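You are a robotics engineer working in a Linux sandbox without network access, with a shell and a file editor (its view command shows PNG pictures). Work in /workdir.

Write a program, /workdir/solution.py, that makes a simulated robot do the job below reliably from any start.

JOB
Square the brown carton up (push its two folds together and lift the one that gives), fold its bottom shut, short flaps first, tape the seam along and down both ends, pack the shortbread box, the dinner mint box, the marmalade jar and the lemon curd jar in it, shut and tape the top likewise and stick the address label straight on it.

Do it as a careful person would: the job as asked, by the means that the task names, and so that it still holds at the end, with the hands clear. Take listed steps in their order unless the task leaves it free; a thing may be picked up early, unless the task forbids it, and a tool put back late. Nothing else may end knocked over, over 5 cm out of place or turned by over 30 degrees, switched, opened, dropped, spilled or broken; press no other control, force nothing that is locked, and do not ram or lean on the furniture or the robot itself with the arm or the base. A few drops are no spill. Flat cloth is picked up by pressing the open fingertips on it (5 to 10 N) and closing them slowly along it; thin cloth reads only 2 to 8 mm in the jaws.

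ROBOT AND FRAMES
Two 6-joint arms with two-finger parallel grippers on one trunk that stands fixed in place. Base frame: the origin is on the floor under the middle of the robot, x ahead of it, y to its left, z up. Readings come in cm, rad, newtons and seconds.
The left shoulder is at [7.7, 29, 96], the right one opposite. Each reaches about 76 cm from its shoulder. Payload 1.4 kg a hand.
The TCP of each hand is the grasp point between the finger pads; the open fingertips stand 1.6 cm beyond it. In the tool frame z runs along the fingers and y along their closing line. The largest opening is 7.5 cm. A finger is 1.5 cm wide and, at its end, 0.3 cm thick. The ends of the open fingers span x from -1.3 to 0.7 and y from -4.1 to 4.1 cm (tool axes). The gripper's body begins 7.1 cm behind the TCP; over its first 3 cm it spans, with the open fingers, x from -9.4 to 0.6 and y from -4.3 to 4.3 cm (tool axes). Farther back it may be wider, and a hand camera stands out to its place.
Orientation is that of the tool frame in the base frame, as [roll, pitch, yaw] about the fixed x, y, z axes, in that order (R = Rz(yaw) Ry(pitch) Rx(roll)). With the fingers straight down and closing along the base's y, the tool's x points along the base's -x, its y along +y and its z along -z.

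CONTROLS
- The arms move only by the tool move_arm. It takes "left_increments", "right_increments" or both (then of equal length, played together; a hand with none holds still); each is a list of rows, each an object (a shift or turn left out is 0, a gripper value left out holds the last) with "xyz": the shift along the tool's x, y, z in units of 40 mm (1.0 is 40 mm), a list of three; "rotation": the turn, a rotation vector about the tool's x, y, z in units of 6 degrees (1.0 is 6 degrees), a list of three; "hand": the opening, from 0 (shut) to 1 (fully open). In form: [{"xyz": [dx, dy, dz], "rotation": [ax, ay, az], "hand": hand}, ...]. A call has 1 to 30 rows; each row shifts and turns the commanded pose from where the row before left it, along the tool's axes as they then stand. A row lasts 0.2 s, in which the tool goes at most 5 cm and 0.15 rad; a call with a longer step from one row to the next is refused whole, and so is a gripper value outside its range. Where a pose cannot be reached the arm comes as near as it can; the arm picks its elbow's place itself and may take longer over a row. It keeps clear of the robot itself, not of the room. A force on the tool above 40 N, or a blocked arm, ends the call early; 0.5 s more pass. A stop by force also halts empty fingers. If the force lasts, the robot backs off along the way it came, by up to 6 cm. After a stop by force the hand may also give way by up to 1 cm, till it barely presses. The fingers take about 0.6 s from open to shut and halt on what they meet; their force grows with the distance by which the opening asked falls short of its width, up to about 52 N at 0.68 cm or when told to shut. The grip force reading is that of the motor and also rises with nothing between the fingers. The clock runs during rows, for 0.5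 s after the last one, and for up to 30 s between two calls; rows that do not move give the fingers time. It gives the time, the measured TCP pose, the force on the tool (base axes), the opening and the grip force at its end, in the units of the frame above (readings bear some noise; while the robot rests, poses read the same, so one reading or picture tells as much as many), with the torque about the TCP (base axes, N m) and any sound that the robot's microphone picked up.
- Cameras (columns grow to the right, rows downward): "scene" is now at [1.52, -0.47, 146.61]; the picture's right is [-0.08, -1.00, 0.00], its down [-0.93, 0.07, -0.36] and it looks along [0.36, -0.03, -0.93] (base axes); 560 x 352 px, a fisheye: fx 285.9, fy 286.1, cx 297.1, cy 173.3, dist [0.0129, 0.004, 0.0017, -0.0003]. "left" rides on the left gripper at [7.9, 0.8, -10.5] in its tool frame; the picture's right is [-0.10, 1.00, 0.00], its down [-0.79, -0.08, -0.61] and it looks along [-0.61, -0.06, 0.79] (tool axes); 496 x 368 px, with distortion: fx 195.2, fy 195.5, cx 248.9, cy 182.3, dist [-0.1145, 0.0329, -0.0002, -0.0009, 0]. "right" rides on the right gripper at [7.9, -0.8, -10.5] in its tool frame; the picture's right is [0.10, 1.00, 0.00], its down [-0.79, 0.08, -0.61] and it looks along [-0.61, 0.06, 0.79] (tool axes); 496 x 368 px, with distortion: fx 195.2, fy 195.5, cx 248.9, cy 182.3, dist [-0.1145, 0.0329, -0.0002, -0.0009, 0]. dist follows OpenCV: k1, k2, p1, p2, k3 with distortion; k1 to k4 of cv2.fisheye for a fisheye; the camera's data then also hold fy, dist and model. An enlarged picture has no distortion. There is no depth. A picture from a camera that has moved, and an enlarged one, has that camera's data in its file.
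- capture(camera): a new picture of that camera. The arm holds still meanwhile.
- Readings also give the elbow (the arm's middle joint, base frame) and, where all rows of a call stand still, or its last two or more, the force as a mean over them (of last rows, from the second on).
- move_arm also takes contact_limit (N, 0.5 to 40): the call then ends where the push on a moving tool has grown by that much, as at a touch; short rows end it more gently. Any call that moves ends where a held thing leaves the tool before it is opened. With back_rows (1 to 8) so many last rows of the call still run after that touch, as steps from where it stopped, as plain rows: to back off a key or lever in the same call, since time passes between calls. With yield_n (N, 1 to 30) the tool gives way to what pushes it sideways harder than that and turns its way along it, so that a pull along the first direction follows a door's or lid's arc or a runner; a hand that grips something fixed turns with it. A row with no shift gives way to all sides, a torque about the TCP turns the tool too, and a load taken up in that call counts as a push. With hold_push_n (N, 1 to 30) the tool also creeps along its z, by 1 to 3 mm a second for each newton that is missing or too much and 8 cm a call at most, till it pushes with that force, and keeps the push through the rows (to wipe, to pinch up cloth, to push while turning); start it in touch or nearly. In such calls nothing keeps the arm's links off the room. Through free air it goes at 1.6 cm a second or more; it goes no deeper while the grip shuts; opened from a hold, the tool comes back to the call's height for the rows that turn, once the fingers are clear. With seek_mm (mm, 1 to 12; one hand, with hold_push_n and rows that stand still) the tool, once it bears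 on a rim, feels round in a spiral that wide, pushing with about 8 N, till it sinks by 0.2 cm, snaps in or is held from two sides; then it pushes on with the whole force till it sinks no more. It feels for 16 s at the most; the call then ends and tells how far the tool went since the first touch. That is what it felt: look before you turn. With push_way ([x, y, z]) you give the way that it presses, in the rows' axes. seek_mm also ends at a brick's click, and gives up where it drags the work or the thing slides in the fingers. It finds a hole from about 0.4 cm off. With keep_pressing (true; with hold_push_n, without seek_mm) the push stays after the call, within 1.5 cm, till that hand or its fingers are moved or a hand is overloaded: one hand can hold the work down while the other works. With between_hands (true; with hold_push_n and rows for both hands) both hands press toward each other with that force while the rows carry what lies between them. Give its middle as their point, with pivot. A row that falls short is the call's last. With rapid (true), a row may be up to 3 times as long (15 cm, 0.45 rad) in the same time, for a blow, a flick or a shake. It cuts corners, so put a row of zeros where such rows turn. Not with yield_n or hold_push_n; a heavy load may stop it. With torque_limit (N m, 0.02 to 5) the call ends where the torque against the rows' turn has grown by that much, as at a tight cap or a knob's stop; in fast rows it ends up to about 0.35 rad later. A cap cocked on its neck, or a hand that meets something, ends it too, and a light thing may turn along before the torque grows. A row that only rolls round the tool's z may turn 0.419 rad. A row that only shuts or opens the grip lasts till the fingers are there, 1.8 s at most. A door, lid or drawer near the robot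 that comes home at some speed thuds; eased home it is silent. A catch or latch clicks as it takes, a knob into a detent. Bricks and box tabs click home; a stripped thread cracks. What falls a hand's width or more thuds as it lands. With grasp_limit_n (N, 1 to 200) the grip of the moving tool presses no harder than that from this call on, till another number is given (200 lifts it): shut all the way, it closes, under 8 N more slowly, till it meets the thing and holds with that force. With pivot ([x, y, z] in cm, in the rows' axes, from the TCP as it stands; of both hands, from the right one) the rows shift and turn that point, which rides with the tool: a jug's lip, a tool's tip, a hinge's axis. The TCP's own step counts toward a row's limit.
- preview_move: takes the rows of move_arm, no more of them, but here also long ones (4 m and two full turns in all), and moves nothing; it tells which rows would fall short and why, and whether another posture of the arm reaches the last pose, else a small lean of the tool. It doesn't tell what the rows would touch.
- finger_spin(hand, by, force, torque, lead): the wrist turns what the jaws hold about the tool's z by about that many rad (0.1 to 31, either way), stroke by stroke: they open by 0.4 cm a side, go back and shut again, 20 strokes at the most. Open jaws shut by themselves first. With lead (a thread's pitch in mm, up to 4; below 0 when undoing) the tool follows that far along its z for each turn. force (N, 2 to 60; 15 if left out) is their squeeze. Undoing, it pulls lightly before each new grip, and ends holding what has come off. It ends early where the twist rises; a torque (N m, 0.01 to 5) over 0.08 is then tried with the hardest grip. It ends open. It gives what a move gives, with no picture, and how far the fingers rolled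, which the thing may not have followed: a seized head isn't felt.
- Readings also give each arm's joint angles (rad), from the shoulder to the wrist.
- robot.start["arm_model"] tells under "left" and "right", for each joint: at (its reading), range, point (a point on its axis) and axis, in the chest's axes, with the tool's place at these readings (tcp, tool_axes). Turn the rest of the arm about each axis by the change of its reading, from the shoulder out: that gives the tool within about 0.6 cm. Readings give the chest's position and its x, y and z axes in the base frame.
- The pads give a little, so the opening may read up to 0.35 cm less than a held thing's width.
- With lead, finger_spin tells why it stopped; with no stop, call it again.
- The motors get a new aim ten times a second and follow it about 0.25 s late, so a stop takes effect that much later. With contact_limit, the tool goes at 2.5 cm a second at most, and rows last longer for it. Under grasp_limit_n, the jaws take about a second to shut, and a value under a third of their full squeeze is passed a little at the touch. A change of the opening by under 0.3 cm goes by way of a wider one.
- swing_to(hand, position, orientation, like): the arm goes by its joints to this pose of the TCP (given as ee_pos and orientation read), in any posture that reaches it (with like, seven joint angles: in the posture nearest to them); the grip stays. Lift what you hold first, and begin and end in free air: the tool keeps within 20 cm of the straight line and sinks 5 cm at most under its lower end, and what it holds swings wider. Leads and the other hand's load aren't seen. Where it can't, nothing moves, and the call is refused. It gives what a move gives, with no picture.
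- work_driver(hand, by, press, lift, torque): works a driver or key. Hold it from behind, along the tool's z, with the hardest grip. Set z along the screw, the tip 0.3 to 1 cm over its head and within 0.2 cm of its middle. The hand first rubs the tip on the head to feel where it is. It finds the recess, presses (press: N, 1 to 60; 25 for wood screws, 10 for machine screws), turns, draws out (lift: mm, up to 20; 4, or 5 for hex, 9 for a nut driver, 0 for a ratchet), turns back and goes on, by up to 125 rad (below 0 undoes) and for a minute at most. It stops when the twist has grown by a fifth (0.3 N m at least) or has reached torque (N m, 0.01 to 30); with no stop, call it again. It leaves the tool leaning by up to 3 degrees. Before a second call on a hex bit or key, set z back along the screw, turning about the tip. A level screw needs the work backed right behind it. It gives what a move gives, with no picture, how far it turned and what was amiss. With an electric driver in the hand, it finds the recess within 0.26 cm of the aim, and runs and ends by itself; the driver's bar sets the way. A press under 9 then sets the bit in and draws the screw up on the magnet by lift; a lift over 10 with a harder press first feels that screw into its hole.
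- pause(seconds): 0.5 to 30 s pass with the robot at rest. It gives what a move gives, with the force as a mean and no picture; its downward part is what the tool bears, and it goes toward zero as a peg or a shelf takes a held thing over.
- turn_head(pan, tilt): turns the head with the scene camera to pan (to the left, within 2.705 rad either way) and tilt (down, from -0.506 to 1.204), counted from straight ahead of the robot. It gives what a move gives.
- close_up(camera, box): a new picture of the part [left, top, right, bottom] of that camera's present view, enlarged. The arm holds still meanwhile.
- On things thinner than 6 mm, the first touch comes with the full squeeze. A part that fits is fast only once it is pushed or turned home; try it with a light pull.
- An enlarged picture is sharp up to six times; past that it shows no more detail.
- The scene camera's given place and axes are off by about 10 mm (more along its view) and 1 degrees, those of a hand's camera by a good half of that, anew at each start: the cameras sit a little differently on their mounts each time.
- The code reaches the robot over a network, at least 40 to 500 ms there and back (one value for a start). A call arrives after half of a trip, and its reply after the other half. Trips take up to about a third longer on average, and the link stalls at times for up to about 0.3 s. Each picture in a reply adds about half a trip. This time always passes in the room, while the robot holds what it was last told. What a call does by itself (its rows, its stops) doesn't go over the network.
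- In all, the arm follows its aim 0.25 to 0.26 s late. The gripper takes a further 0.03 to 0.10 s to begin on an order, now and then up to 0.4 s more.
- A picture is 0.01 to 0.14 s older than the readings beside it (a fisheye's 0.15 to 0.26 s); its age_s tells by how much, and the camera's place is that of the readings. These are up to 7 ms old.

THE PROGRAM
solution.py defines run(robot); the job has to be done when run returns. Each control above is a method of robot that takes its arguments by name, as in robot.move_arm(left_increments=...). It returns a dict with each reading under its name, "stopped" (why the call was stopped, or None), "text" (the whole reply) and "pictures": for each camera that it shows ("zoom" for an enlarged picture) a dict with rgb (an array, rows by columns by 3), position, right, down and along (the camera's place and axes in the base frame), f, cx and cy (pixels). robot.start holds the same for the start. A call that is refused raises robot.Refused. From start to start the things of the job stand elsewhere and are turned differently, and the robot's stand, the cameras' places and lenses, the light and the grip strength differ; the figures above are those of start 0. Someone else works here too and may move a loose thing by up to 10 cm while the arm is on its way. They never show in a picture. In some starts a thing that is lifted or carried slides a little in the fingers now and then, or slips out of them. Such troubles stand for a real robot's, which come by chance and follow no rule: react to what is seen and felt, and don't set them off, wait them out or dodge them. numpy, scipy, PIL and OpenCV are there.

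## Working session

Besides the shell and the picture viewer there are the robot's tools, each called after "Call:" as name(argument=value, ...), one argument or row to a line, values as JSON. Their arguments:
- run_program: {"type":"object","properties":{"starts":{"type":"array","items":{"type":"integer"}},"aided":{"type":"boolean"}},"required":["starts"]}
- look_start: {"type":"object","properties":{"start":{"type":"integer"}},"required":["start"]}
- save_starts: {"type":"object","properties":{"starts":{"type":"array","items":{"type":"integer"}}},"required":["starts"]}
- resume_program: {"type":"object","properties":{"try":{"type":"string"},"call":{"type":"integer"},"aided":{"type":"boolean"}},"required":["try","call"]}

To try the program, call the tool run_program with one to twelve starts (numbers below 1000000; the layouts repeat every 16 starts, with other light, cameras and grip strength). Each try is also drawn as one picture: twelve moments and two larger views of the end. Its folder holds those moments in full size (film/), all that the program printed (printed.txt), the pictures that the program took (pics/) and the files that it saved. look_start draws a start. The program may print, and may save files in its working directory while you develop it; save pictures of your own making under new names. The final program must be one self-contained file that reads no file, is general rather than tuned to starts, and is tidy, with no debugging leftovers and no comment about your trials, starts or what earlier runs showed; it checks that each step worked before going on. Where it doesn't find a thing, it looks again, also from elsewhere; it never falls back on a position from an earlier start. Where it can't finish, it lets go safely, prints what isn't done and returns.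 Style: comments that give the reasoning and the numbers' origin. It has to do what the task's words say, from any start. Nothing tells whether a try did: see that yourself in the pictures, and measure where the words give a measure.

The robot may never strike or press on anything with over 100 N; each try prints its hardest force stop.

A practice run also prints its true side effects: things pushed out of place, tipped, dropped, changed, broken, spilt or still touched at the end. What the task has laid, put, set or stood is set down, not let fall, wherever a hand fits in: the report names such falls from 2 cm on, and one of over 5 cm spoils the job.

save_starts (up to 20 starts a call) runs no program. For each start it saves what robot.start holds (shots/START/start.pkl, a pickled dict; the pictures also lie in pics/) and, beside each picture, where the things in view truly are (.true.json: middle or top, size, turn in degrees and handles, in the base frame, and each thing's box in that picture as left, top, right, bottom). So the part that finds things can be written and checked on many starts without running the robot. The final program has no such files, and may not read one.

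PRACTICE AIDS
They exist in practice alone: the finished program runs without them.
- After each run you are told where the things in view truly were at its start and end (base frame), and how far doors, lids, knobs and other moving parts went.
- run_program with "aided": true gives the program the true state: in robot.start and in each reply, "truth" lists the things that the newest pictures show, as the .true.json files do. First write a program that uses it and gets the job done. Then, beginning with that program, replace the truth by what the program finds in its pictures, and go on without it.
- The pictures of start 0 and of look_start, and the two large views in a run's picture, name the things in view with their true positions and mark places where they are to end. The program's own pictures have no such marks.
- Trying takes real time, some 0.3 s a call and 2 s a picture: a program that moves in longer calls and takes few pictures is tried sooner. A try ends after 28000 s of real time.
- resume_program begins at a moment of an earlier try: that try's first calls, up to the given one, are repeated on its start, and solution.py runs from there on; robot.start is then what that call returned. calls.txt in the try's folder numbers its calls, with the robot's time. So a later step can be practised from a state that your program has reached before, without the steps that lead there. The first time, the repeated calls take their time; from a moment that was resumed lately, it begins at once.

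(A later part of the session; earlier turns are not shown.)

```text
truly, at the end (base frame, cm): brown carton middle [41.8, -2.8, 74.2], turned -89.0 degrees; shortbread box middle [55.4, 18.2, 75.8], turned -160.0 degrees; brown carton inside top [37.4, -2.9, 82.8], turned -89.0 degrees; dinner mint box middle [65.5, -5.0, 75.5], turned -105.0 degrees; marmalade jar middle [69.4, 22.1, 77.0], turned 16.0 degrees; lemon curd jar middle [37.1, 24.7, 77.0], turned -13.0 degrees; address label middle [68.1, -33.0, 81.5], turned -80.0 degrees; microwave timer dial middle [58.0, 36.7, 100.7], turned to 0.0 degrees (shut 0.0, open 300.0); microwave power dial middle [58.0, 36.7, 110.4], turned to 180.0 degrees (shut 0.0, open 180.0); brown carton right bottom flap middle [33.0, -23.4, 74.5], turned to -0.0 degrees (shut 90.0, open 0.0); brown carton back bottom flap middle [32.6, -19.9, 75.2], turned to 0.0 degrees (shut 90.0, open 0.0); brown carton right wall middle [42.0, -23.3, 74.5], turned to 2.0 degrees (shut 90.0, open 0.0); brown carton back wall middle [42.0, -19.8, 75.2], turned to 178.0 degrees (shut 90.0, open 0.0); microwave door middle [60.8, 59.6, 105.1], turned to 0.0 degrees (shut 0.0, open 100.0); red tape gun middle [52.2, -52.5, 76.9], turned -7.0 degrees; brown carton back top flap middle [51.4, -19.7, 75.2], turned to 0.0 degrees (shut 90.0, open 0.0)
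truly, parts that move: brown carton back bottom flap turns from 90 (shut) to 0 (open) degrees: 0 at the start, 0 to 0 on the way, 0 at the end; brown carton back wall turns from 90 (shut) to 0 (open) degrees: 178 at the start, 178 to 178 on the way, 178 at the end; brown carton front bottom flap turns from 90 (shut) to 0 (open) degrees: 0 at the start, 0 to 0 on the way, 0 at the end; brown carton left bottom flap turns from 90 (shut) to 0 (open) degrees: 0 at the start, 0 to 0 on the way, 0 at the end; microwave timer dial turns from 0 (shut) to 300 (open) degrees: 0 at the start, 0 to 0 on the way, 0 at the end; brown carton left wall turns from 90 (shut) to 0 (open) degrees: 2 at the start, 2 to 2 on the way, 2 at the end; microwave power dial turns from 0 (shut) to 180 (open) degrees: 180 at the start, 180 to 180 on the way, 180 at the end; brown carton back top flap turns from 90 (shut) to 0 (open) degrees: 0 at the start, 0 to 0 on the way, 0 at the end
Trying again: the dinner mint box is not in the hand
Trying again: the dinner mint box cannot be stood anywhere better
Trying again: the dinner mint box cannot be stood anywhere better
Trying again: the dinner mint box cannot be stood anywhere better
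Trying again: the dinner mint box cannot be stood anywhere better
Trying again: the dinner mint box cannot be stood anywhere better
Trying again: the dinner mint box cannot be stood anywhere better
Trying again: the dinner mint box cannot be stood anywhere better
Stopped because the dinner mint box cannot be stood anywhere better. Not done: square the carton up, stand it on its top, fold the bottom shut, turn the tape gun round, tape the bottom, turn the carton over, pack the shortbread box, pack the dinner mint box, pack the marmalade jar, pack the lemon curd jar, fold the top shut, tape the top, put the tape gun back, stick the label on

start 31: the program ran to its end; ended at 923 s after 403 calls; force stops 0; side effects: none; picture: runs/077_start31/film.png
truly, at the start (base frame, cm): brown carton middle [43.1, -13.0, 74.2], turned -98.0 degrees; shortbread box middle [30.9, 7.8, 75.8], turned 163.0 degrees; brown carton inside top [38.7, -12.4, 82.8], turned -98.0 degrees; dinner mint box middle [61.8, 6.5, 75.5], turned -114.0 degrees; marmalade jar middle [57.8, 18.1, 77.0], turned -30.0 degrees; lemon curd jar middle [30.5, 21.3, 77.0], turned 126.0 degrees; address label middle [64.2, -31.6, 81.5], turned -92.0 degrees; microwave timer dial middle [48.0, 36.7, 100.7], turned to 0.0 degrees (shut 0.0, open 300.0); microwave power dial middle [48.0, 36.7, 110.4], turned to 180.0 degrees (shut 0.0, open 180.0); brown carton right bottom flap middle [31.3, -32.0, 74.5], turned to -0.0 degrees (shut 90.0, open 0.0); microwave door middle [50.8, 59.6, 105.1], turned to 0.0 degrees (shut 0.0, open 100.0); red tape gun middle [42.2, -54.5, 76.9], turned 2.0 degrees; brown carton back bottom flap middle [31.4, -28.5, 75.2], turned to 0.0 degrees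 (shut 90.0, open 0.0); brown carton right wall middle [40.2, -33.3, 74.5], turned to 2.0 degrees (shut 90.0, open 0.0); brown carton back wall middle [40.7, -29.8, 75.2], turned to 178.0 degrees (shut 90.0, open 0.0); top sink unit drawer middle [54.6, 59.5, 78.8], slid to 0.0 (shut 0.0, open 47.5)
truly, at the end (base frame, cm): brown carton middle [51.1, -9.1, 79.2], turned -50.0 degrees; marmalade jar middle [42.1, -5.7, 77.7], turned 76.0 degrees; address label middle [42.1, -17.4, 84.5], turned 40.0 degrees; microwave timer dial middle [48.0, 36.7, 100.7], turned to 0.0 degrees (shut 0.0, open 300.0); microwave power dial middle [48.0, 36.7, 110.4], turned to 180.0 degrees (shut 0.0, open 180.0); microwave door middle [50.8, 59.6, 105.1], turned to 0.0 degrees (shut 0.0, open 100.0); red tape gun middle [42.0, -54.5, 76.9], turned 2.0 degrees; brown carton back top flap middle [41.1, -17.6, 84.3], turned to 90.0 degrees (shut 90.0, open 0.0); brown carton back wall middle [37.8, -20.3, 79.2], turned to 90.4 degrees (shut 90.0, open 0.0); brown carton right top flap middle [49.4, -20.8, 83.9], turned to 89.8 degrees (shut 90.0, open 0.0); brown carton right wall middle [52.2, -24.1, 79.2], turned to 89.6 degrees (shut 90.0, open 0.0); top sink unit drawer middle [54.6, 59.5, 78.8], slid to 0.0 (shut 0.0, open 47.5); brown carton back bottom flap middle [41.1, -17.6, 74.2], turned to 90.0 degrees (shut 90.0, open 0.0); brown carton left top flap middle [39.4, -8.7, 83.9], turned to 89.8 degrees (shut 90.0, open 0.0); brown carton front top flap middle [47.7, -11.9, 84.3], turned to 90.0 degrees (shut 90.0, open 0.0); microwave turntable middle [67.3, 58.8, 95.8], turned to 0.0 degrees (shut 0.0, open 90.0)
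truly, parts that move: microwave timer dial turns from 0 (shut) to 300 (open) degrees: 0 at the start, 0 to 0 on the way, 0 at the end; microwave power dial turns from 0 (shut) to 180 (open) degrees: 180 at the start, 180 to 180 on the way, 180 at the end; brown carton right bottom flap turns from 90 (shut) to 0 (open) degrees: -0 at the start, -0 to 140.1 on the way, 89.7 at the end; microwave door turns from 0 (shut) to 100 (open) degrees: 0 at the start, 0 to 0 on the way, 0 at the end; brown carton back bottom flap turns from 90 (shut) to 0 (open) degrees: 0 at the start, -1.5 to 90.3 on the way, 90 at the end; brown carton right wall turns from 90 (shut) to 0 (open) degrees: 2 at the start, 2 to 135 on the way, 89.6 at the end; brown carton back wall turns from 90 (shut) to 0 (open) degrees: 178 at the start, 45 to 178 on the way, 90.4 at the end; top sink unit drawer slides from 0 (shut) to 475 (open) mm: 0 at the start, 0 to 0 on the way, 0 at the end
Trying again: the fold did not give
The carton is packed, taped and labelled.

start 32: the program ran to its end; ended at 965 s after 436 calls; force stops 0; side effects: none; picture: runs/077_start32/film.png
truly, at the start (base frame, cm): shortbread box middle [65.5, 14.0, 75.8], turned 95.0 degrees; brown carton inside top [43.0, 0.0, 82.8], turned -90.0 degrees; dinner mint box middle [66.2, -5.2, 75.5], turned 116.0 degrees; marmalade jar middle [49.9, 34.3, 77.0], turned 111.0 degrees; lemon curd jar middle [41.6, 35.6, 77.0], turned -94.0 degrees; address label middle [68.5, -23.5, 81.5], turned -90.0 degrees; brown carton left bottom flap middle [38.5, 3.5, 74.9], turned to 0.0 degrees (shut 90.0, open 0.0); brown carton front bottom flap middle [38.1, 0.0, 74.2], turned to 0.0 degrees (shut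 90.0, open 0.0); brown carton left wall middle [47.5, 3.5, 74.9], turned to 2.0 degrees (shut 90.0, open 0.0); red tape gun middle [51.4, -41.6, 76.9], turned 10.0 degrees; brown carton right bottom flap middle [38.5, -20.5, 74.5], turned to -0.0 degrees (shut 90.0, open 0.0); brown carton left top flap middle [56.5, 3.5, 74.9], turned to 0.0 degrees (shut 90.0, open 0.0); brown carton back bottom flap middle [38.1, -17.0, 75.2], turned to 0.0 degrees (shut 90.0, open 0.0); brown carton front top flap middle [56.9, 0.0, 74.2], turned to 0.0 degrees (shut 90.0, open 0.0); brown carton back wall middle [47.5, -17.0, 75.2], turned to 178.0 degrees (shut 90.0, open 0.0); microwave timer dial middle [58.0, 46.7, 100.7], turned to 0.0 degrees (shut 0.0, open 300.0)
truly, at the end (base frame, cm): brown carton middle [52.0, 3.6, 79.2], turned -37.0 degrees; lemon curd jar middle [38.7, -2.1, 77.7], turned -13.0 degrees; address label middle [45.2, -6.5, 84.5], turned 53.0 degrees; microwave timer dial middle [58.0, 46.7, 100.7], turned to 0.0 degrees (shut 0.0, open 300.0); microwave power dial middle [58.0, 46.7, 110.4], turned to 180.0 degrees (shut 0.0, open 180.0); red tape gun middle [51.2, -41.6, 76.9], turned 10.0 degrees; brown carton back wall middle [41.5, -10.3, 79.2], turned to 90.2 degrees (shut 90.0, open 0.0); brown carton back top flap middle [44.1, -6.8, 84.3], turned to 90.0 degrees (shut 90.0, open 0.0); microwave door middle [60.8, 69.6, 105.1], turned to 0.0 degrees (shut 0.0, open 100.0); brown carton left wall middle [37.1, 4.0, 79.2], turned to 89.8 degrees (shut 90.0, open 0.0); brown carton right top flap middle [53.0, -8.1, 83.9], turned to 89.8 degrees (shut 90.0, open 0.0); brown carton left top flap middle [40.5, 1.4, 83.9], turned to 89.8 degrees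 (shut 90.0, open 0.0)
truly, parts that move: brown carton left bottom flap turns from 90 (shut) to 0 (open) degrees: 0 at the start, 0 to 152.5 on the way, 89.7 at the end; brown carton front bottom flap turns from 90 (shut) to 0 (open) degrees: 0 at the start, 0 to 90.3 on the way, 90 at the end; brown carton left wall turns from 90 (shut) to 0 (open) degrees: 2 at the start, 2 to 135 on the way, 89.8 at the end; brown carton right bottom flap turns from 90 (shut) to 0 (open) degrees: -0 at the start, -0 to 143.4 on the way, 89.7 at the end; brown carton left top flap turns from 90 (shut) to 0 (open) degrees: 0 at the start, 0 to 112.3 on the way, 89.8 at the end; brown carton back bottom flap turns from 90 (shut) to 0 (open) degrees: 0 at the start, 0 to 90.3 on the way, 90 at the end; brown carton front top flap turns from 90 (shut) to 0 (open) degrees: 0 at the start, -0.5 to 90.3 on the way, 90 at the end; brown carton back wall turns from 90 (shut) to 0 (open) degrees: 178 at the start, 45 to 178 on the way, 90.2 at the end
Trying again: stopped in row 2 (left hand): the arm was blocked (hand on something outside); the commanded pose is now the measured one
The carton is packed, taped and labelled.

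start 36: the program ran to its end; ended at 1051 s after 507 calls; force stops 0; side effects: none; picture: runs/077_start36/film.png
truly, at the start (base frame, cm): brown carton middle [29.4, -4.1, 74.2], turned -89.0 degrees; shortbread box middle [37.1, 20.9, 75.8], turned 102.0 degrees; brown carton inside top [24.9, -4.1, 82.8], turned -89.0 degrees; dinner mint box middle [56.4, -5.9, 75.5], turned 73.0 degrees; marmalade jar middle [45.8, 24.8, 77.0], turned -80.0 degrees; lemon curd jar middle [28.7, 21.1, 77.0], turned -16.0 degrees; address label middle [58.9, -28.2, 81.5], turned -85.0 degrees; brown carton back wall middle [29.6, -21.0, 75.2], turned to 178.0 degrees (shut 90.0, open 0.0); brown carton left wall middle [29.4, -0.5, 74.9], turned to 2.0 degrees (shut 90.0, open 0.0); brown carton back top flap middle [38.9, -21.0, 75.2], turned to 0.0 degrees (shut 90.0, open 0.0); brown carton front top flap middle [38.8, -4.0, 74.2], turned to 0.0 degrees (shut 90.0, open 0.0); brown carton left top flap middle [38.4, -0.5, 74.9], turned to 0.0 degrees (shut 90.0, open 0.0); brown carton back bottom flap middle [20.2, -21.1, 75.2], turned to 0.0 degrees (shut 90.0, open 0.0); brown carton front bottom flap middle [20.0, -4.1, 74.2], turned to 0.0 degrees (shut 90.0, open 0.0); brown carton left bottom flap middle [20.4, -0.6, 74.9], turned to 0.0 degrees (shut 90.0, open 0.0); microwave power dial middle [43.0, 41.7, 110.4], turned to 180.0 degrees (shut 0.0, open 180.0)
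truly, at the end (base frame, cm): brown carton middle [43.3, -9.4, 79.2], turned -57.0 degrees; marmalade jar middle [35.0, -5.1, 77.7], turned -15.0 degrees; address label middle [33.7, -16.6, 84.5], turned 33.0 degrees; microwave timer dial middle [43.0, 41.7, 100.7], turned to 0.0 degrees (shut 0.0, open 300.0); microwave power dial middle [43.0, 41.7, 110.4], turned to 180.0 degrees (shut 0.0, open 180.0); red tape gun middle [36.3, -50.2, 76.9], turned 15.0 degrees; microwave door middle [45.8, 64.6, 105.1], turned to 0.0 degrees (shut 0.0, open 100.0); brown carton right top flap middle [40.3, -20.8, 83.9], turned to 89.8 degrees (shut 90.0, open 0.0); brown carton back top flap middle [32.5, -16.7, 84.3], turned to 89.9 degrees (shut 90.0, open 0.0); brown carton right wall middle [42.7, -24.4, 79.2], turned to 89.0 degrees (shut 90.0, open 0.0); brown carton back wall middle [28.9, -19.0, 79.2], turned to 91.0 degrees (shut 90.0, open 0.0); brown carton front top flap middle [39.7, -11.7, 84.3], turned to 90.1 degrees (shut 90.0, open 0.0); top sink unit drawer middle [49.6, 64.5, 78.8], slid to 0.0 (shut 0.0, open 47.5); brown carton left top flap middle [31.9, -7.5, 83.9], turned to 89.8 degrees (shut 90.0, open 0.0); label feeder middle [61.5, -28.0, 77.7], turned -85.0 degrees; brown carton left bottom flap middle [31.9, -7.5, 74.5], turned to 89.7 degrees (shut 90.0, open 0.0)
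truly, parts that move: brown carton back wall turns from 90 (shut) to 0 (open) degrees: 178 at the start, 45 to 178 on the way, 91 at the end; brown carton left wall turns from 90 (shut) to 0 (open) degrees: 2 at the start, 2 to 135 on the way, 89 at the end; brown carton back top flap turns from 90 (shut) to 0 (open) degrees: 0 at the start, 0 to 90.1 on the way, 89.9 at the end; brown carton front top flap turns from 90 (shut) to 0 (open) degrees: 0 at the start, -1.1 to 90.3 on the way, 90.1 at the end; brown carton left top flap turns from 90 (shut) to 0 (open) degrees: 0 at the start, -0.2 to 114.6 on the way, 89.8 at the end; brown carton back bottom flap turns from 90 (shut) to 0 (open) degrees: 0 at the start, -1.2 to 90.3 on the way, 90 at the end; brown carton front bottom flap turns from 90 (shut) to 0 (open) degrees: 0 at the start, -1.4 to 90.2 on the way, 90 at the end; brown carton left bottom flap turns from 90 (shut) to 0 (open) degrees: 0 at the start, -1.8 to 141.5 on the way, 89.7 at the end
Trying again: the fold did not give
Trying again: the fold did not give
Trying again: the fold did not give
Trying again: the carton fell flat again
The carton is packed, taped and labelled.

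start 37: the program ran to its end; ended at 901 s after 412 calls; force stops 0; side effects: none; picture: runs/077_start37/film.png
truly, at the start (base frame, cm): brown carton middle [40.7, -13.1, 74.2], turned -108.0 degrees; shortbread box middle [57.0, 5.1, 75.8], turned -64.0 degrees; brown carton inside top [36.5, -11.7, 82.8], turned -108.0 degrees; dinner mint box middle [59.6, -24.6, 75.5], turned 108.0 degrees; marmalade jar middle [31.9, 11.4, 77.0], turned 9.0 degrees; lemon curd jar middle [45.8, 7.7, 77.0], turned -3.0 degrees; address label middle [58.1, -38.3, 81.5], turned -103.0 degrees; microwave timer dial middle [48.0, 31.6, 100.7], turned to 0.0 degrees (shut 0.0, open 300.0); microwave power dial middle [48.0, 31.6, 110.4], turned to 180.0 degrees (shut 0.0, open 180.0); microwave door middle [50.8, 54.6, 105.1], turned to 0.0 degrees (shut 0.0, open 100.0); brown carton right bottom flap middle [25.8, -29.7, 74.5], turned to -0.0 degrees (shut 90.0, open 0.0); brown carton right wall middle [34.3, -32.6, 74.5], turned to 2.0 degrees (shut 90.0, open 0.0); brown carton back bottom flap middle [26.5, -26.3, 75.2], turned to 0.0 degrees (shut 90.0, open 0.0); red tape gun middle [44.4, -57.5, 76.9], turned -8.0 degrees; brown carton back wall middle [35.4, -29.2, 75.2], turned to 178.0 degrees (shut 90.0, open 0.0); brown carton right top flap middle [42.9, -35.4, 74.5], turned to -0.0 degrees (shut 90.0, open 0.0)
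truly, at the end (base frame, cm): brown carton middle [51.0, -3.1, 79.2], turned -49.0 degrees; marmalade jar middle [52.6, -12.4, 77.7], turned -4.0 degrees; lemon curd jar middle [47.1, -17.1, 77.7], turned 24.0 degrees; address label middle [42.3, -11.7, 84.5], turned 41.0 degrees; microwave timer dial middle [48.0, 31.6, 100.7], turned to 0.0 degrees (shut 0.0, open 300.0); microwave power dial middle [48.0, 31.6, 110.4], turned to 180.0 degrees (shut 0.0, open 180.0); microwave door middle [50.8, 54.6, 105.1], turned to 0.0 degrees (shut 0.0, open 100.0); red tape gun middle [44.2, -57.0, 76.9], turned -7.0 degrees; brown carton back wall middle [37.9, -14.6, 79.2], turned to 90.8 degrees (shut 90.0, open 0.0); brown carton back top flap middle [41.2, -11.7, 84.3], turned to 89.8 degrees (shut 90.0, open 0.0); top sink unit drawer middle [54.6, 54.5, 78.8], slid to 0.0 (shut 0.0, open 47.5); brown carton right top flap middle [49.5, -14.8, 83.9], turned to 89.7 degrees (shut 90.0, open 0.0); label feeder middle [60.7, -38.8, 77.7], turned -103.0 degrees; brown carton right wall middle [52.4, -18.1, 79.2], turned to 89.2 degrees (shut 90.0, open 0.0); microwave turntable middle [67.3, 53.7, 95.8], turned to 0.0 degrees (shut 0.0, open 90.0); brown carton back bottom flap middle [41.2, -11.7, 74.2], turned to 90.0 degrees (shut 90.0, open 0.0)
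truly, parts that move: microwave timer dial turns from 0 (shut) to 300 (open) degrees: 0 at the start, 0 to 0 on the way, 0 at the end; microwave power dial turns from 0 (shut) to 180 (open) degrees: 180 at the start, 180 to 180 on the way, 180 at the end; microwave door turns from 0 (shut) to 100 (open) degrees: 0 at the start, 0 to 0 on the way, 0 at the end; brown carton right bottom flap turns from 90 (shut) to 0 (open) degrees: -0 at the start, -0 to 148.2 on the way, 89.7 at the end; brown carton right wall turns from 90 (shut) to 0 (open) degrees: 2 at the start, 2 to 91.1 on the way, 89.2 at the end; brown carton back bottom flap turns from 90 (shut) to 0 (open) degrees: 0 at the start, 0 to 90.3 on the way, 90 at the end; brown carton back wall turns from 90 (shut) to 0 (open) degrees: 178 at the start, 45 to 178 on the way, 90.8 at the end; brown carton right top flap turns from 90 (shut) to 0 (open) degrees: -0 at the start, -1.5 to 114.5 on the way, 89.7 at the end
Trying again: the shortbread box is not in the hand
Trying again: stopped in row 5 (left hand): the held thing left the tool; the commanded pose is now the measured one
The carton is packed, taped and labelled.
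```

```bash
cd /workdir; cat s3/f_job.py
```

```text
# ---------------------------------------------------------------- the job

WORK_PLACE = V(41, -15)


def work_turn(place):
    """The seam's azimuth at which, by the arms' model, they stay 6 cm apart while they tape."""
    return 129 + 0.45 * (place[0] - 40) + (place[1] + 12)


def gun_axes(c, lean):
    """The gun over a carton's seam, its handle `lean` degrees up from the way that the tape goes."""
    handle, side = c.u * cos(lean) + Z * sin(lean), cross(Z, c.u)
    return np.column_stack([-handle, cross(handle, side), side])


def card_gauge(c):
    """Clearance of an arm, but for its fingers, from a carton."""
    room = Room()
    room.blocks = c.blocks()
    return room.gauge(touch=['box'])


class Unplanned(Failed):
    """No way was found to do a step; nothing has moved."""


class Job:
    def __init__(self, robot):
        self.b = Arms(robot)
        self.room = self.b.room
        self.eye = Eye(self.b)
        self.c = None     # the carton
        self.poses = {}   # origin and axes of each loose thing, where it was last seen or put down
        self.holds = {}   # for each hand that carries something: its name, origin and axes in the tool's axes
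        self.packer, self.gun_home, self.gun_place = 'left', None, None
        self.tip_height = -0.05  # of the right fingertip over the flat carton's right crease
        self.patch = None  # where its left crease lay at first

    # ------------------------------------------------------------ looking, and trying again

    def place_carton(self, c):
        self.c = c
        self.room.drop('box')
        self.room.blocks.update(c.blocks())

    def place(self, name, origin, R):
        self.poses[name] = origin, R
        if name == 'gun':
            self.room.blocks.update(gun_blocks(origin, R))
        elif name == 'label':
            self.room.put('label feeder', V(*origin[:2], TABLE + 3.7) + R @ V(1.4, 0, 0), R, (14.2, 12, 7.6))
        else:
            self.room.put(name, origin, R, GOODS[name])

    def hold(self, hand, name, origin, R):
        """Take note of where a thing is in the hand that holds it."""
        p, tool = self.b.pose(hand)
        self.holds[hand] = name, tool.T @ (origin - p), tool.T @ R
        self.b.load[hand] = carried(SHAPES[name], *self.holds[hand][1:])
        self.room.drop(name)

    def held(self, hand):
        (p, tool), (_, at, axes) = self.b.pose(hand), self.holds[hand]
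        return p + tool @ at, tool @ axes

    def release(self, hand, gap):
        name, self.b.load[hand] = self.holds.pop(hand)[0], None
        self.place(name, *self.poses[name])
        self.b.grip(hand, gap, grasp_limit_n=200)

    def see_carton(self, *others, still=False):
        """Look at the carton. `others` are what it may be like if the last step went wrong. If it is
        poorly seen the hands get out of the way, unless they have to stay still."""
        c = self.c
        guesses = [c, *others]
        if not c.taped and c.flaps['far'] < 20:
            # It opens and shuts like a parallelogram, about the wall that lies on the table.
            guesses += [c.but(angle=a, mid=c.mid + c.u * WIDTH / 2 * (cos(c.angle) - cos(a)) * (c.n[2] < 0.5))
                        for a in (2, 22, 45, 68, 90, 115)[3 * (c.n[2] > 0.5):] if abs(a - c.angle) > 10]
        found = self.eye.carton(guesses)
        if found[0] < 0.65 and not still:
            self.rest()
            found = max(found, self.eye.carton(guesses), key=first)
        told_carton(self, found)
        if found[0] > 0.5:
            self.place_carton(found[1])
        expect(found[0] > 0.5 or still, 'the carton was not found')
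        return self.c

    def approach(self, goals, gap):
        """Travel to postures beside the carton, and check that nothing has moved it meanwhile."""
        self.b.travel(goals, gap)
        support, c = self.eye.carton([self.c])
        moved = max(norm((c.wall(k)[0] - self.c.wall(k)[0])[:2]) for k in SIDE)
        note('  approach', support, moved)
        if support > 0.6 and moved > 1.5:
            self.place_carton(c)
            raise Failed('the carton has been moved')

    def see(self, name):
        """Look for a loose thing: where it was, then all over the table, then from each hand."""
        eye = self.eye
        found = eye.confirm(name, *(self.poses.get(name) or eye.find(name, eye.view)[1:]))
        if found[0] < 0.65:
            self.rest()
            found = max(found, eye.confirm(name, *eye.find(name, eye.overview())[1:]), key=first)
        for hand in SIDE:
            if found[0] < 0.5:
                self.b.travel({hand: reach(hand, V(34, 24 * SIDE[hand], 108), DOWN)})
                found = max(found, eye.find(name, eye.from_hand(hand)), key=first)
                self.rest()
        told_thing(self, name, found)
        # It may just be hidden, so a poor likeness far from its last place does not count.
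        far = name in self.poses and norm(found[1] - self.poses[name][0]) > 13
        expect(found[0] >= (0.65 if far else 0.5), f'the {name} was not found')
        self.place(name, *found[1:])

    def rest(self, hands=SIDE):
        """Hands up and to the sides, out of the head camera's view of the work."""
        goals = {h: reach(h, V(30, 42 * SIDE[h], 102), camera_out(X, 35)) for h in hands if h not in self.holds}
        goals = {h: q for h, q in goals.items() if norm(q - self.b.told[h]) > 0.2}
        if goals:
            self.b.travel(goals, 0)

    def back_off(self):
        """Draw the hands that are down at the work back along their fingers and up."""
        b = self.b
        for hand in sorted(SIDE, key=lambda h: -b.point(h)[2]):
            if b.gauge(hand)(spheres(hand, b.joints(hand), b.gap(hand), b.load[hand])).min() < 4:
                for way in (unit(Z - b.pose(hand)[1][:, 2]), Z, -b.pose(hand)[1][:, 2]):
                    with suppress(Failed):
                        b.shift({hand: way * 7}, speed=10)
                        break

    def let_go(self):
        """After a mishap: put back what the hands still carry, and get them clear."""
        for tries_left in (2, 1, 0):
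            # Fingers that have lost their hold take a second or two to shut.
            self.b.last = self.b.robot.pause(seconds=2.5)
            try:
                for hand in [h for h in self.holds if self.b.gap(h) < 1]:
                    self.release(hand, 0)
                self.back_off()
                self.rest()
                for hand, (name, *_) in list(self.holds.items()):
                    if name == 'gun':
                        self.lay_gun(*self.poses[name])
                    else:
                        self.stand(hand, *self.poses[name])
                return self.rest()
            except Failed:
                if not tries_left:
                    raise

    def attempt(self, step, *args, tries=3):
        """Do a step. If it fails, let go, look at everything afresh and have another go."""
        for _ in range(tries - 1):
            try:
                return step(*args)
            except Failed as trouble:
                print(f'Trying again: {trouble}')
                note('AGAIN', step.__name__, trouble)
                self.let_go()
                self.see_carton()
                for name in [n for n in self.poses if self.room.has(n)]:
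                    with suppress(Failed):
                        self.see(name)
        return step(*args)

    def survey(self):
        self.rest()
        self.eye.calibrate()
        support, c = self.eye.flat_carton()
        self.place_carton(c)
        if support < 0.65:
            self.see_carton()
        told_carton(self, (support, c))
        for name in LOOKS:
            self.see(name)

    # ------------------------------------------------------------ squaring up

    def fold_pose(self, hand, p, tilt=24):
        """Shut fingers at p, leaning away from the carton as far as the things around allow.
        They are a wedge of 17 degrees a side, so at 24 only their tip meets the card."""
        R = rot(self.c.n, SIDE[hand] * tilt) @ frame(-Z, self.c.n)
        return fit_pose(hand, p, TIP, R, self.room.gauge(ignore=['box', 'table']), room=0.8)[0]

    def folds(self, below):
        """Where the tips are to meet the folds (mid-wall, or beside that if there is more room), and how far
        the carton is first to be pushed to the left: back onto its patch, or to give the right hand room."""
        c, options = self.c, []
        crease = c.mid + c.u * (LENGTH / 2 + 0.2) - c.across * WIDTH / 2
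        crease[2] = TABLE + CARD
        if self.patch is None or (crease - self.patch) @ c.u > 0:
            self.patch = crease
        astray = min(9, (self.patch - crease) @ c.u) * (c.angle < 10)
        for aside in (0, 1.2, 2.2, -1.2, -2.2):
            left = crease + c.n * aside
            ends = {'left': left, 'right': left - c.u * (LENGTH + 0.4) + c.across * WIDTH - Z * below}
            for push in astray + np.arange(5 if c.angle < 10 else 1):
                lean = [SIDE[h] * -tool_pose(h, self.fold_pose(h, p + c.u * (push + max(SIDE[h], 0))))[1][:, 2] @ c.u
                        for h, p in ends.items()]
                options.append((min(lean) - 0.005 * abs(aside) - 0.012 * push, push, ends))
        return max(options, key=first)

    def meet_folds(self, below):
        """Set the fingers against the folds, the right tip so far below its fold. Returns where the
        left fold is and how much further apart the tips read than the folds are."""
        b, u, flat = self.b, self.c.u, self.c.angle < 10
        _, push, ends = self.folds(below)
        start = {'left': ends['left'] + u * (push + 1.3), 'right': ends['right'] - u * 1.3}
        ends = {h: p + u * push for h, p in ends.items()}
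        beside = {h: self.fold_pose(h, p) for h, p in start.items()}
        note('beside', _, push, [tool_pose(h, q)[1][:, 2] * 10 for h, q in beside.items()])
        self.approach({h: offset(h, q, Z * 6) for h, q in beside.items()}, 0)
        if flat:
            # The squeeze's lever is 0.35 cm at best, and is lost unless each tip bears within about
            # 0.3 cm of its crease. So the tips feel for the table, and their height is trimmed from there.
            b.feel({h: offset(h, q, Z * (TABLE + 1.5 - start[h][2])) for h, q in beside.items()}, -Z, 3.2)
            for h in SIDE:
                b.correct(h, Z * (TABLE + 0.2 - b.point(h)[2]))
            ends['right'][2] += self.tip_height
            ends['left'][2] -= 0.1
        trim = dict.fromkeys(SIDE, 0.0)
        for short in np.arange(1.3, -1.8, -0.42):
            aims = {'left': ends['left'] + u * short,
                    'right': ends['right'] - u * (short + push * max(short, 0) / 1.3)}
            b.move({h: [self.fold_pose(h, p + Z * trim[h])] for h, p in aims.items()}, speed=6)
            span = (b.point('left') - b.point('right') - ends['left'] + ends['right']) @ u
            note('  ', round(short, 1), [np.round(10 * (b.point(h) - ends[h])) for h in SIDE])
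            if short < 0.1 and span - 2 * short > 1.5:
                break
            if span - 2 * short - push * max(short, 0) / 1.3 < 0.6:
                trim = {h: trim[h] + 0.5 * np.clip(p[2] - b.point(h)[2], -0.4, 0.4) for h, p in aims.items()}
        note('squeeze', b.bias, span)
        expect(-2 < span < 1.6, 'the fingers missed the folds')
        return ends['left'] + u * ((b.point('left') - ends['left']) @ u - span / 2), span

    def between_folds(self, below, slide):
        """Take the carton by its folds. Returns a function that takes it through (angle, squeeze) keys.
        As it passes upright its bottom is slid to the right by `slide`, and the right tip goes down the wall."""
        b, u = self.b, self.c.u
        fold, span = self.meet_folds(below)

        def postures(a, squeeze, both):
            base = fold - u * np.interp(a, (66, 118), (0, slide))
            wall = Z * sin(a) - u * cos(a)
            low = base + Z * np.interp(a, (40, 66, 100), (0.1, 0.7, 0.9)) + u * span / 2
            high = (base - u * (LENGTH + 0.4 + span / 2) - Z * np.interp(a, (80, 100), (below, 0))
                    + wall * np.interp(a, (80, 105), (WIDTH, 13.5)))
            way = unit(low - high) if both else u * sin(a) + Z * cos(a)
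            # Past upright the right finger also bears down along the wall, to hold the tube still.
            along = -wall * np.interp(a, (100, 124), (0, 4.2)) if squeeze else ZERO
            q = {'right': pressing('right', self.fold_pose('right', high), way * squeeze + along)}
            if both:
                q['left'] = pressing('left', self.fold_pose('left', low, max(24, a - 66)), -way * squeeze - Z * (a < 20))
            return q

        def play(keys, both=True, **options):
            poses = [postures(a, squeeze, both) for a, squeeze in keys]
            b.move({h: [q[h] for q in poses] for h in poses[0]}, **options)
            note(keys[-1], b.point('left') - fold, b.point('right') - fold, [V(*b.last[h + '_force']).round() for h in SIDE], state(b))
            return norm(b.point('left') - b.point('right'))
        return play

    def break_creases(self, force):
        """Squeeze the flat carton's folds together and lift the right one along its arc, nearly upright."""
        b, c = self.b, self.c
        play = self.between_folds(0, 0)
        apart = play([(2, 5)], speed=10, rest=1)
        # The creases creep at first, so the full squeeze is kept up for some seconds. It is eased
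        # within the same call: an arm that ends one 15 cm behind its command counts as blocked.
        play([(2, 18)], speed=10)
        play([(2, force), (6, force)] + [(14, force)] * 16 + [(14, 18)], speed=8.5)
        # Opened by 38 degrees, the folds are 2.2 cm nearer than when flat; that takes 5 to 7 N. Much
        # nearer, the right tip has slipped over its fold. If nothing gave, it was too low.
        nearer = apart - play([(15, 12), (26, 8), (38, 5)], speed=7, rest=1)
        if nearer < 1.4:
            nearer = apart - play([(38, 7)], speed=7, rest=4)
        note('nearer', nearer, self.tip_height)
        if not DRY and not 1 < nearer < 4.5:
            self.tip_height += -0.27 if nearer > 3 or self.tip_height > 0.35 else 0.16
            play([(20, 6), (3, 4), (3, -3)], speed=7)
            raise Failed('the fold did not give')
        play([(52, 4), (66, 3), (83, 3)], speed=12, rest=8)
        play([(66, 2), (50, 2), (38, 1.5), (33, -3)], speed=12)
        b.shift({h: SIDE[h] * c.u * 1.5 + Z * 6 for h in SIDE})
        self.place_carton(c.but(angle=25, mid=c.mid + (c.but(angle=25).across - c.across) * WIDTH / 2))
        self.see_carton()
        expect(self.c.angle > 10, 'the carton fell flat again')

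    def square(self, force):
        """A crease gives back about 45 degrees, so the tube is bent on to 135, where it stops. That
        takes a new hold: a tip in the notch of the fold cannot slide down the wall, one below it can."""
        self.make_room()
        if self.c.angle < 10:
            self.break_creases(force)
        b, c = self.b, self.c
        if abs(c.angle - 90) < 20:
            return
        # The leaning tube is to stay over the patch of table that the flat carton covered.
        crease = c.mid + c.u * LENGTH / 2 - c.across * WIDTH / 2
        slide = 12 if self.patch is None else np.clip(12 + (crease - self.patch) @ c.u, 0, 12)
        play = self.between_folds(min(2.0, WIDTH * sin(c.angle) / 2), slide)
        play([(a, 4 if a < 60 else 2.8) for a in (22, 38, 52, 66, 80) if a > c.angle], speed=10)
        play([(a, 2.8) for a in (92, 103, 114, 124)], speed=10)
        play([(124, 3.5)], False)
        b.shift({'left': -b.pose('left')[1][:, 2] * 14 + Z * 4}, speed=20)
        play([(133, 3.5), (142, 3.5)], False, speed=8, rest=15)
        play([(a, 0) for a in (135, 120, 105, 90, 75)], False, speed=10)
        b.shift({'right': -c.u * 4 + Z * 8})
        self.place_carton(c.but(mid=V(*(crease - c.u * (slide + LENGTH / 2 - 2))[:2], LYING), angle=88))
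        self.see_carton()
        expect(abs(self.c.angle - 90) < 20, 'the carton did not stay open')

    def square_up(self):
        forces = iter((26, 26, 26, 28, 23, 26, 28, 23, 26))
        self.attempt(lambda: self.square(next(forces)), tries=9)

    # ------------------------------------------------------------ carrying between both hands

    def stand_off(self):
        """How far from the middle of its end wall a hand begins to close in on the carton."""
        return 2.2 + abs(cos(self.c.angle)) * WIDTH / 2

    def arm_room(self, hand, keys):
        """For each of a row of carton poses, a function that gives an arm's clearance from the things
        around. At the first and last, the hand also needs room to stand off from the wall."""
        gauge = self.room.gauge(ignore=['box'])

        def at_end(c, off):
            return lambda s: np.minimum(gauge(s), gauge(s + np.r_[SIDE[hand] * c.u * off, 0]) + 0.7)
        return [at_end(keys[0], min(self.stand_off(), 4))] + [gauge] * (len(keys) - 2) + [at_end(keys[-1], 1.2)]

    def clamp_poses(self, hand, keys, spot):
        """A score and postures that keep two open fingertips on an end wall through a row of carton
        poses. The hand may lean about the line through the tips, but not twist on the wall. A tube
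        with no flap folded stays square only as far as that line runs across it."""
        gauges, off_card = self.arm_room(hand, keys), [card_gauge(c) for c in keys]
        first, best = keys[0], (-9, None)
        loose = not first.taped and first.flaps['left'] < 40
        # As a lying tube is lifted it gives some 10 degrees toward flat, so it is held 5 past square.
        past = rot(first.n, 5 * (loose and first.n[2] < 0.5))
        for kind, tilts in ((camera_out, (58, 65, 72, 80)), (camera_in, (56, 48, 63, 42, 72))):
            for twist in range(-90, 91, 5):
                across = abs(rot(first.u, twist) @ cross(first.u, Z) @ first.w)
                share = 0.25 + 0.75 * across ** 2 if loose else 1 - abs(twist) / 800
                worst, found = 9, []
                for c, gauge, card in zip(keys, gauges, off_card):
                    turn = c.axes @ first.axes.T @ past @ rot(first.u, twist)
                    tips = spot(hand, c)
                    options = []
                    for i, tilt in enumerate(tilts):
                        R = turn @ kind(-SIDE[hand] * first.u, tilt)
                        q, slack = solve(hand, tips - R @ TIP, R)
                        spare = min(slack.min(), 0.25)
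                        if spare > max(best[0], 0):
                            s = spheres(hand, q, 7.5)
                            spare = min(spare, gauge(s).min() / 10, (card(s).min() - 2) / 10)
                        options.append((spare - 0.005 * i, i, q))
                    spare, _, q = max(options)
                    worst = min(worst, spare, 0.2 * share)
                    found.append(q)
                    if worst <= best[0]:
                        break
                else:
                    best = (worst, found)
        return best

    def pivot_poses(self, hand, keys, spot):
        """The same for shut fingertips, on which the wall can turn. From one pose to the next the
        hand may change its lean and spin by a step."""
        ways = None
        for c, gauge in zip(keys, self.arm_room(hand, keys)):
            ahead, card, onward = cross(c.u, Z), card_gauge(c), {}
            tip = spot(hand, c)
            for i, j in np.ndindex(5, 10):
                before = [(0.2, 0, [])] if ways is None else [
                    (w[0], w[1] - abs(i - k[0]) - abs(j - k[1]), w[2]) for k, w in ways.items()
                    if abs(i - k[0]) < 2 and abs(j - k[1]) < 2]
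                R = rot(c.u, 60 - 15 * j) @ rot(ahead, -SIDE[hand] * (30 + 10 * i)) @ frame(-Z, -ahead)
                q, slack = solve(hand, tip - R @ TIP, R)
                if before and slack.min() > 0:
                    s = spheres(hand, q, 0)
                    spare = min(slack.min(), gauge(s).min() / 10, (card(s).min() - 0.5) / 6)
                    if spare > 0:
                        onward[i, j] = max(((min(w[0], spare), w[1] - 0.1 * abs(j - 4), w[2] + [q]) for w in before),
                                           key=lambda w: w[:2])
            ways = onward
        return max(ways.values(), key=lambda w: w[:2], default=(-9, 0, None))[::2]

    def way(self, goal, lift):
        """Carton poses from here to the goal, its lowest corner `lift` above the table in between."""
        c = self.c.but(angle=90)
        turn = rvec(goal.axes @ c.axes.T)
        n = max(2, int(max(norm(turn) / 0.27, norm(goal.mid - c.mid) / 5)) + 1)
        keys = [c.turned(rmat(turn * k / n), c.mid + (goal.mid - c.mid) * k / n) for k in range(n + 1)]
        if lift:
            keys = [c] + [k.but(mid=k.mid + Z * (TABLE + lift - k.corners()[:, 2].min())) for k in keys] + keys[-1:]
        return keys

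    def plan_carry(self, goals, lift):
        """The way to the first of the goals that the arms manage with room to spare (0.1 rad, 1 cm),
        and for each hand its opening and postures. Two open tips steer the carton; one hand that
        does so is enough, and a taped carton slides between two single tips."""
        # The packed carton is taken above its middle, for room.
        up = 1.4 if self.c.mid[2] < TABLE + 6 and not lift else -0.3
        # A tube that is out of square is met toward its sharp corners, so that the squeeze rights it.
        skew = np.clip((90 - self.c.angle) / 12, -1.8, 1.8)

        def spot(hand, c):
            return c.mid + SIDE[hand] * (c.u * (LENGTH / 2 + CARD) - c.w * skew) + Z * up

        gauge, best = self.room.gauge(ignore=['box', 'table']), (-9, None)
        for goal in goals[:6] + goals[6:70:4]:
            keys = self.way(goal, lift)
            clear = [gauge(k.edges()).min() for k in keys]
            if min(clear) < min(1.0, clear[0] - 0.3):
                continue
            holds = {h: {7.5: self.clamp_poses(h, keys, spot), 0: self.pivot_poses(h, keys, spot)} for h in SIDE}
            for left, right in ((7.5, 7.5), (7.5, 0), (0, 7.5), (0, 0))[:3 + (self.c.taped and not lift)]:
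                spare = min(holds['left'][left][0], holds['right'][right][0])
                spare *= 0.8 + (left + right) / 75
                if spare > best[0]:
                    gaps = {'left': left, 'right': right}
                    best = (spare, keys, gaps, {h: holds[h][gaps[h]][1] for h in SIDE})
            if best[0] > 0.12:
                break
        if best[0] < 0.035:
            raise Unplanned('the arms cannot move the carton to any free place')
        note('carry', best[1][-1].mid, round(azimuth(best[1][-1].u)), best[0], list(best[2].values()))
        return best[1:]

    def carry(self, goals, lift):
        """Take the carton between both hands to one of the goals."""
        b = self.b
        # The open tube buckles sideways under more than a few newtons.
        squeeze = 10 if self.c.taped else 8.5
        keys, gaps, q = self.plan_carry(goals, lift)
        self.approach({h: offset(h, q[h][0], SIDE[h] * keys[0].u * self.stand_off()) for h in SIDE}, gaps)
        # To lift, each arm has to overcome half the weight and its own friction.
        pressed = {h: [pressing(h, p, -SIDE[h] * c.u * squeeze + Z * 1.5 * (k > 0 and lift > 0))
                       for k, (p, c) in enumerate(zip(q[h], keys))] for h in SIDE}
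        # Touch first: a pressing command also lies higher up, and the tips would stick where they land.
        b.move({h: [q[h][0], pressed[h][0]] for h in SIDE}, speed=7, rest=1)
        note('clamped', [b.point(h) - keys[0].mid for h in SIDE], state(b))
        # It is let go as it is lowered: tips that slid down a squeezed tube would let it fold up.
        b.move({h: pressed[h][1:-1] if lift else pressed[h][1:] for h in SIDE}, speed=9)
        c = keys[-1]
        note('carried', [b.point(h) - c.mid for h in SIDE], state(b))
        held = (b.point('left') + b.point('right')) / 2
        gauge = self.room.gauge(ignore=['box'])
        clear = {h: max((offset(h, q[h][-1], SIDE[h] * c.u * off) for off in (3.5, 2.3, 1.2)),
                        key=lambda k: min(0.3, gauge(spheres(h, k, gaps[h])).min())) for h in SIDE}
        b.move({h: [q[h][-1], clear[h]] for h in SIDE}, speed=7)
        before = self.c
        self.place_carton(c.but(mid=V(*held[:2], c.mid[2])))
        self.see_carton(before, *([self.c.rolled(-90), self.c.rolled(90)] if lift else []))

    def spots(self, c, ideal, turn):
        """The carton, posed like c but for its azimuth turn(place), on free patches of the table,
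        nearest the ideal place first."""
        c = c.turned(rot(Z, -azimuth(c.u)), c.mid)
        hull = cv2.convexHull(np.float32(c.corners()[:, :2] - c.mid[:2]))[:, 0]
        rim = np.vstack([np.linspace(a, b, 8) for a, b in zip(hull, np.roll(hull, 1, 0))])
        body = np.vstack([np.c_[rim * k, np.full(len(rim), z), np.zeros(len(rim))]
                          for k in (1, 0.5) for z in (TABLE + 2, TABLE + 7.5)])
        gauge, found = self.room.gauge(ignore=['box', 'table']), []
        for x in np.arange(28, 56, 2.0):
            for y in np.arange(-30, 6, 2.0):
                R = rot(Z, turn(V(x, y)))
                there = carried(body, V(x, y, 0), R)
                if there[:, 0].min() > self.eye.front - 1 and gauge(there).min() > 2:
                    found.append(c.turned(R, V(x, y, c.mid[2])))
        return sorted(found, key=lambda k: norm((k.mid[:2] - ideal) * (1.5, 1)))

    def bring_carton(self, goals, lift):
        """Carry it to one of goals(); if need be by way of a place straight in front of the robot.
        From an azimuth of 83 the wrists have most room to roll it, from 94 to turn it."""
        for turn in (83, 94) if lift else (94,):
            with suppress(Unplanned):
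                return self.carry(goals(), lift)
            self.carry(self.spots(self.c.but(angle=90), V(39, -9), lambda place: turn), 0)
        self.carry(goals(), lift)

    def stand_up(self, ideal=V(38, -8)):
        """Turn the carton by quarters about its long axis, till the flaps that are to be folded are on top."""
        for _ in range(6):
            c = self.c.but(angle=90)
            if c.n[2] < 0.7:
                c = c.rolled(90 if c.n @ cross(Z, c.u) > -0.7 else -90)
                self.bring_carton(lambda: self.spots(c, ideal if c.n[2] > 0.7 else V(38, -8),
                                                     lambda place: np.clip(azimuth(self.c.u), 83, 87)), 2.0)
            elif abs(self.c.angle - 90) > 9:
                # Fingertips set across both end walls square them again.
                self.bring_carton(lambda: self.spots(c, ideal, lambda place: 90), 0)
            else:
                return
        expect(self.c.n[2] > 0.7 and abs(self.c.angle - 90) < 14, 'the carton would not stand up square')

    def work_score(self, c):
        """How much room (cm, up to 3) the right arm and the gun have for taping a carton that stands like c."""
        gauge, score = self.room.gauge(ignore=['box', 'gun', 'table']), 3.0
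        grip = rot(Y, -12) @ rot(Z, 180) @ DOWN
        for u, z, lean in ((-17, -5, 110), (-11, 1.6, 78), (8, 1.6, 72), (14, -4.2, 42), (16, -4.2, 65)):
            roller, R = c.at(u, 0, z), gun_axes(c, lean)
            q, slack = solve('right', roller + R @ GUN_GRIP, R @ grip)
            score = min(score, 12 * slack.min(), gauge(np.vstack([spheres('right', q, 2.5), carried(GUN, roller, R)])).min())
        return score

    def to_work(self, slack=0):
        """Slide the carton to where both arms have room for the flaps and the tape. They stay 6 cm
        apart there if the seam points as `work_turn` says; it may be off by `slack` degrees more."""
        for _ in range(4):
            c = self.c.but(angle=90)
            goals = [(self.work_score(k), k) for k in self.spots(c, WORK_PLACE, work_turn)[:60]]
            good = max([g[0] for g in goals], default=0)
            note('work', good, len(goals), self.work_score(c), azimuth(c.u) - work_turn(c.mid))
            if (-3 - slack < azimuth(c.u) - work_turn(c.mid) < 7 + slack and self.work_score(c) > min(good - 1.5, 0.5)
                    and c.corners()[:, 0].min() > self.eye.front - 3):
                return
            expect(goals, 'there is no room on the table to work on the carton')
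            self.bring_carton(lambda: [k for score, k in goals if score > min(good - 0.5, 1.5)], 0)
            if DRY: return
        expect(False, 'the carton would not turn')

    def turn_over(self):
        c = self.c
        self.place_carton(Carton(c.mid, c.u, -c.n, taped=True))
        self.attempt(self.stand_up, V(35, -2))
        self.choose_packer()
```

View /workdir/runs/077_start17/film.png

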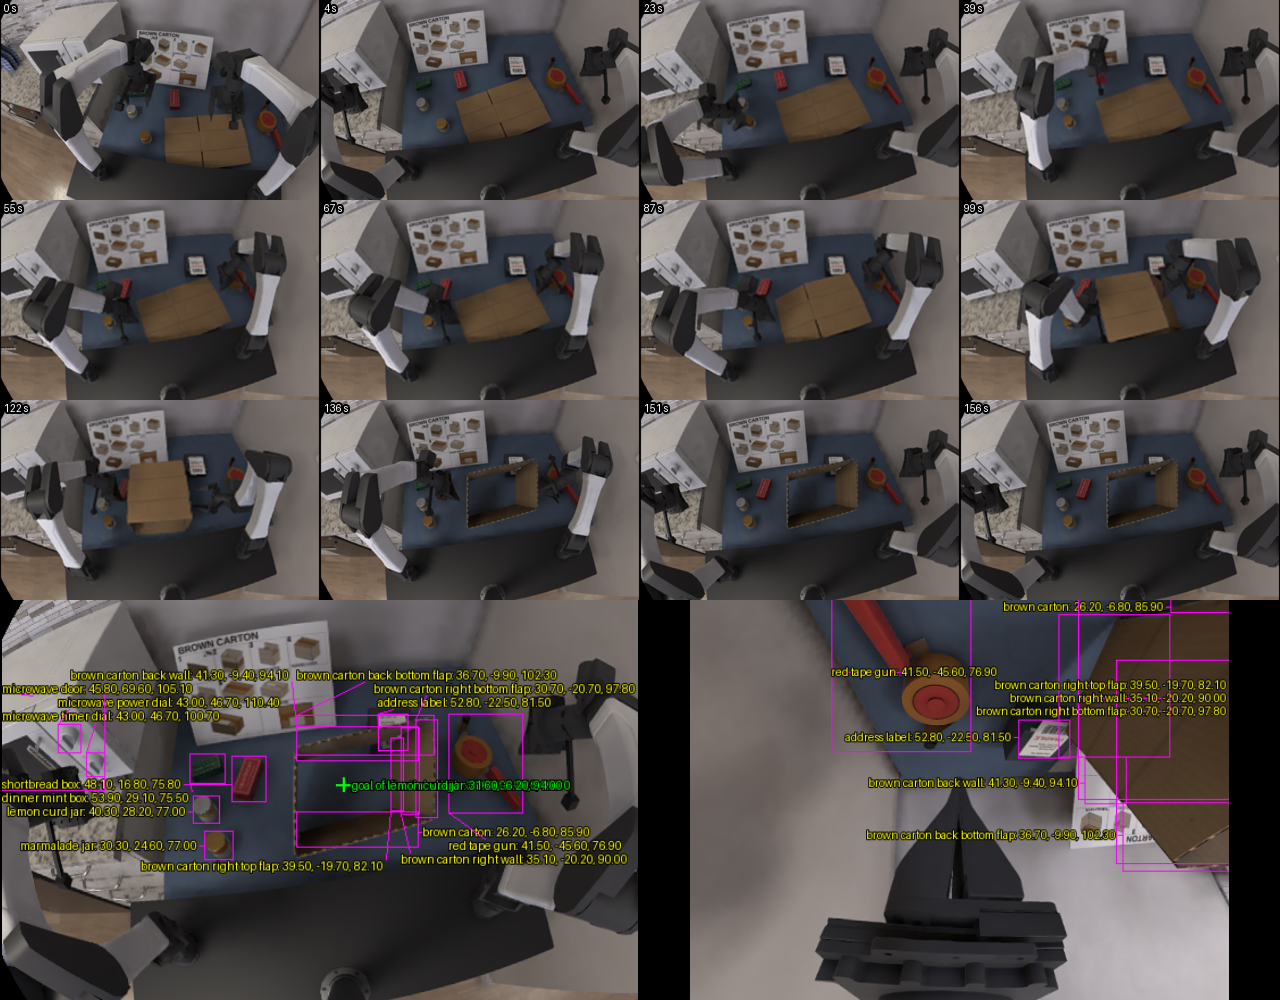

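```bash
cd /workdir; cat tools/f.sh; cat tools/lg.sh; grep -n "" runs/077_start17/printed.txt | tail -40 | cut -c1-330; echo; grep -n "" runs/074_start17/printed.txt | tail -30 | cut -c1-330
```

```text
#!/bin/bash
grep -av 'feel\|anchor\|^   [-0-9]' | sed 's/np.float64//g;s/array//g;s/  */ /g;s/\. / /g;s/\.,/,/g;s/\[ /[/g;s/ res [0-9.]*$//' | cut -c1-${1:-150}
#!/bin/bash
# lg.sh run_start from-pattern nlines
grep -a -v "^   feel\|^   -\?[0-9]" /workdir/runs/$1/log.txt | grep -a -v "${X:-zzzz}" | sed 's/np.float64//g;s/array//g;s/ bot [-0-9nan ]*top [-0-9nan ]*$//;s/  */ /g;s/\[ /[/g;s/\. / /g;s/; the commanded.*//;s/(the readings.*//' | grep -a -A${3:-40} -m1 "${2:-.}" | cut -c1-${W:-150}
1:Trying again: the carton was not found
2:Stopped because the carton was not found. Not done: stand it on its top, fold the bottom shut, turn the tape gun round, tape the bottom, turn the carton over, pack the shortbread box, pack the dinner mint box, pack the marmalade jar, pack the lemon curd jar, fold the top shut, tape the top, put the tape gun back, stick the lab

1:Trying again: stopped in row 5 (left hand): the held thing left the tool; the commanded pose is now the measured one
2:Trying again: the carton was not found
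3:Stopped because the carton was not found. Not done: stand it on its top, fold the bottom shut, turn the tape gun round, tape the bottom, turn the carton over, pack the shortbread box, pack the dinner mint box, pack the marmalade jar, pack the lemon curd jar, fold the top shut, tape the top, put the tape gun back, stick the lab
```

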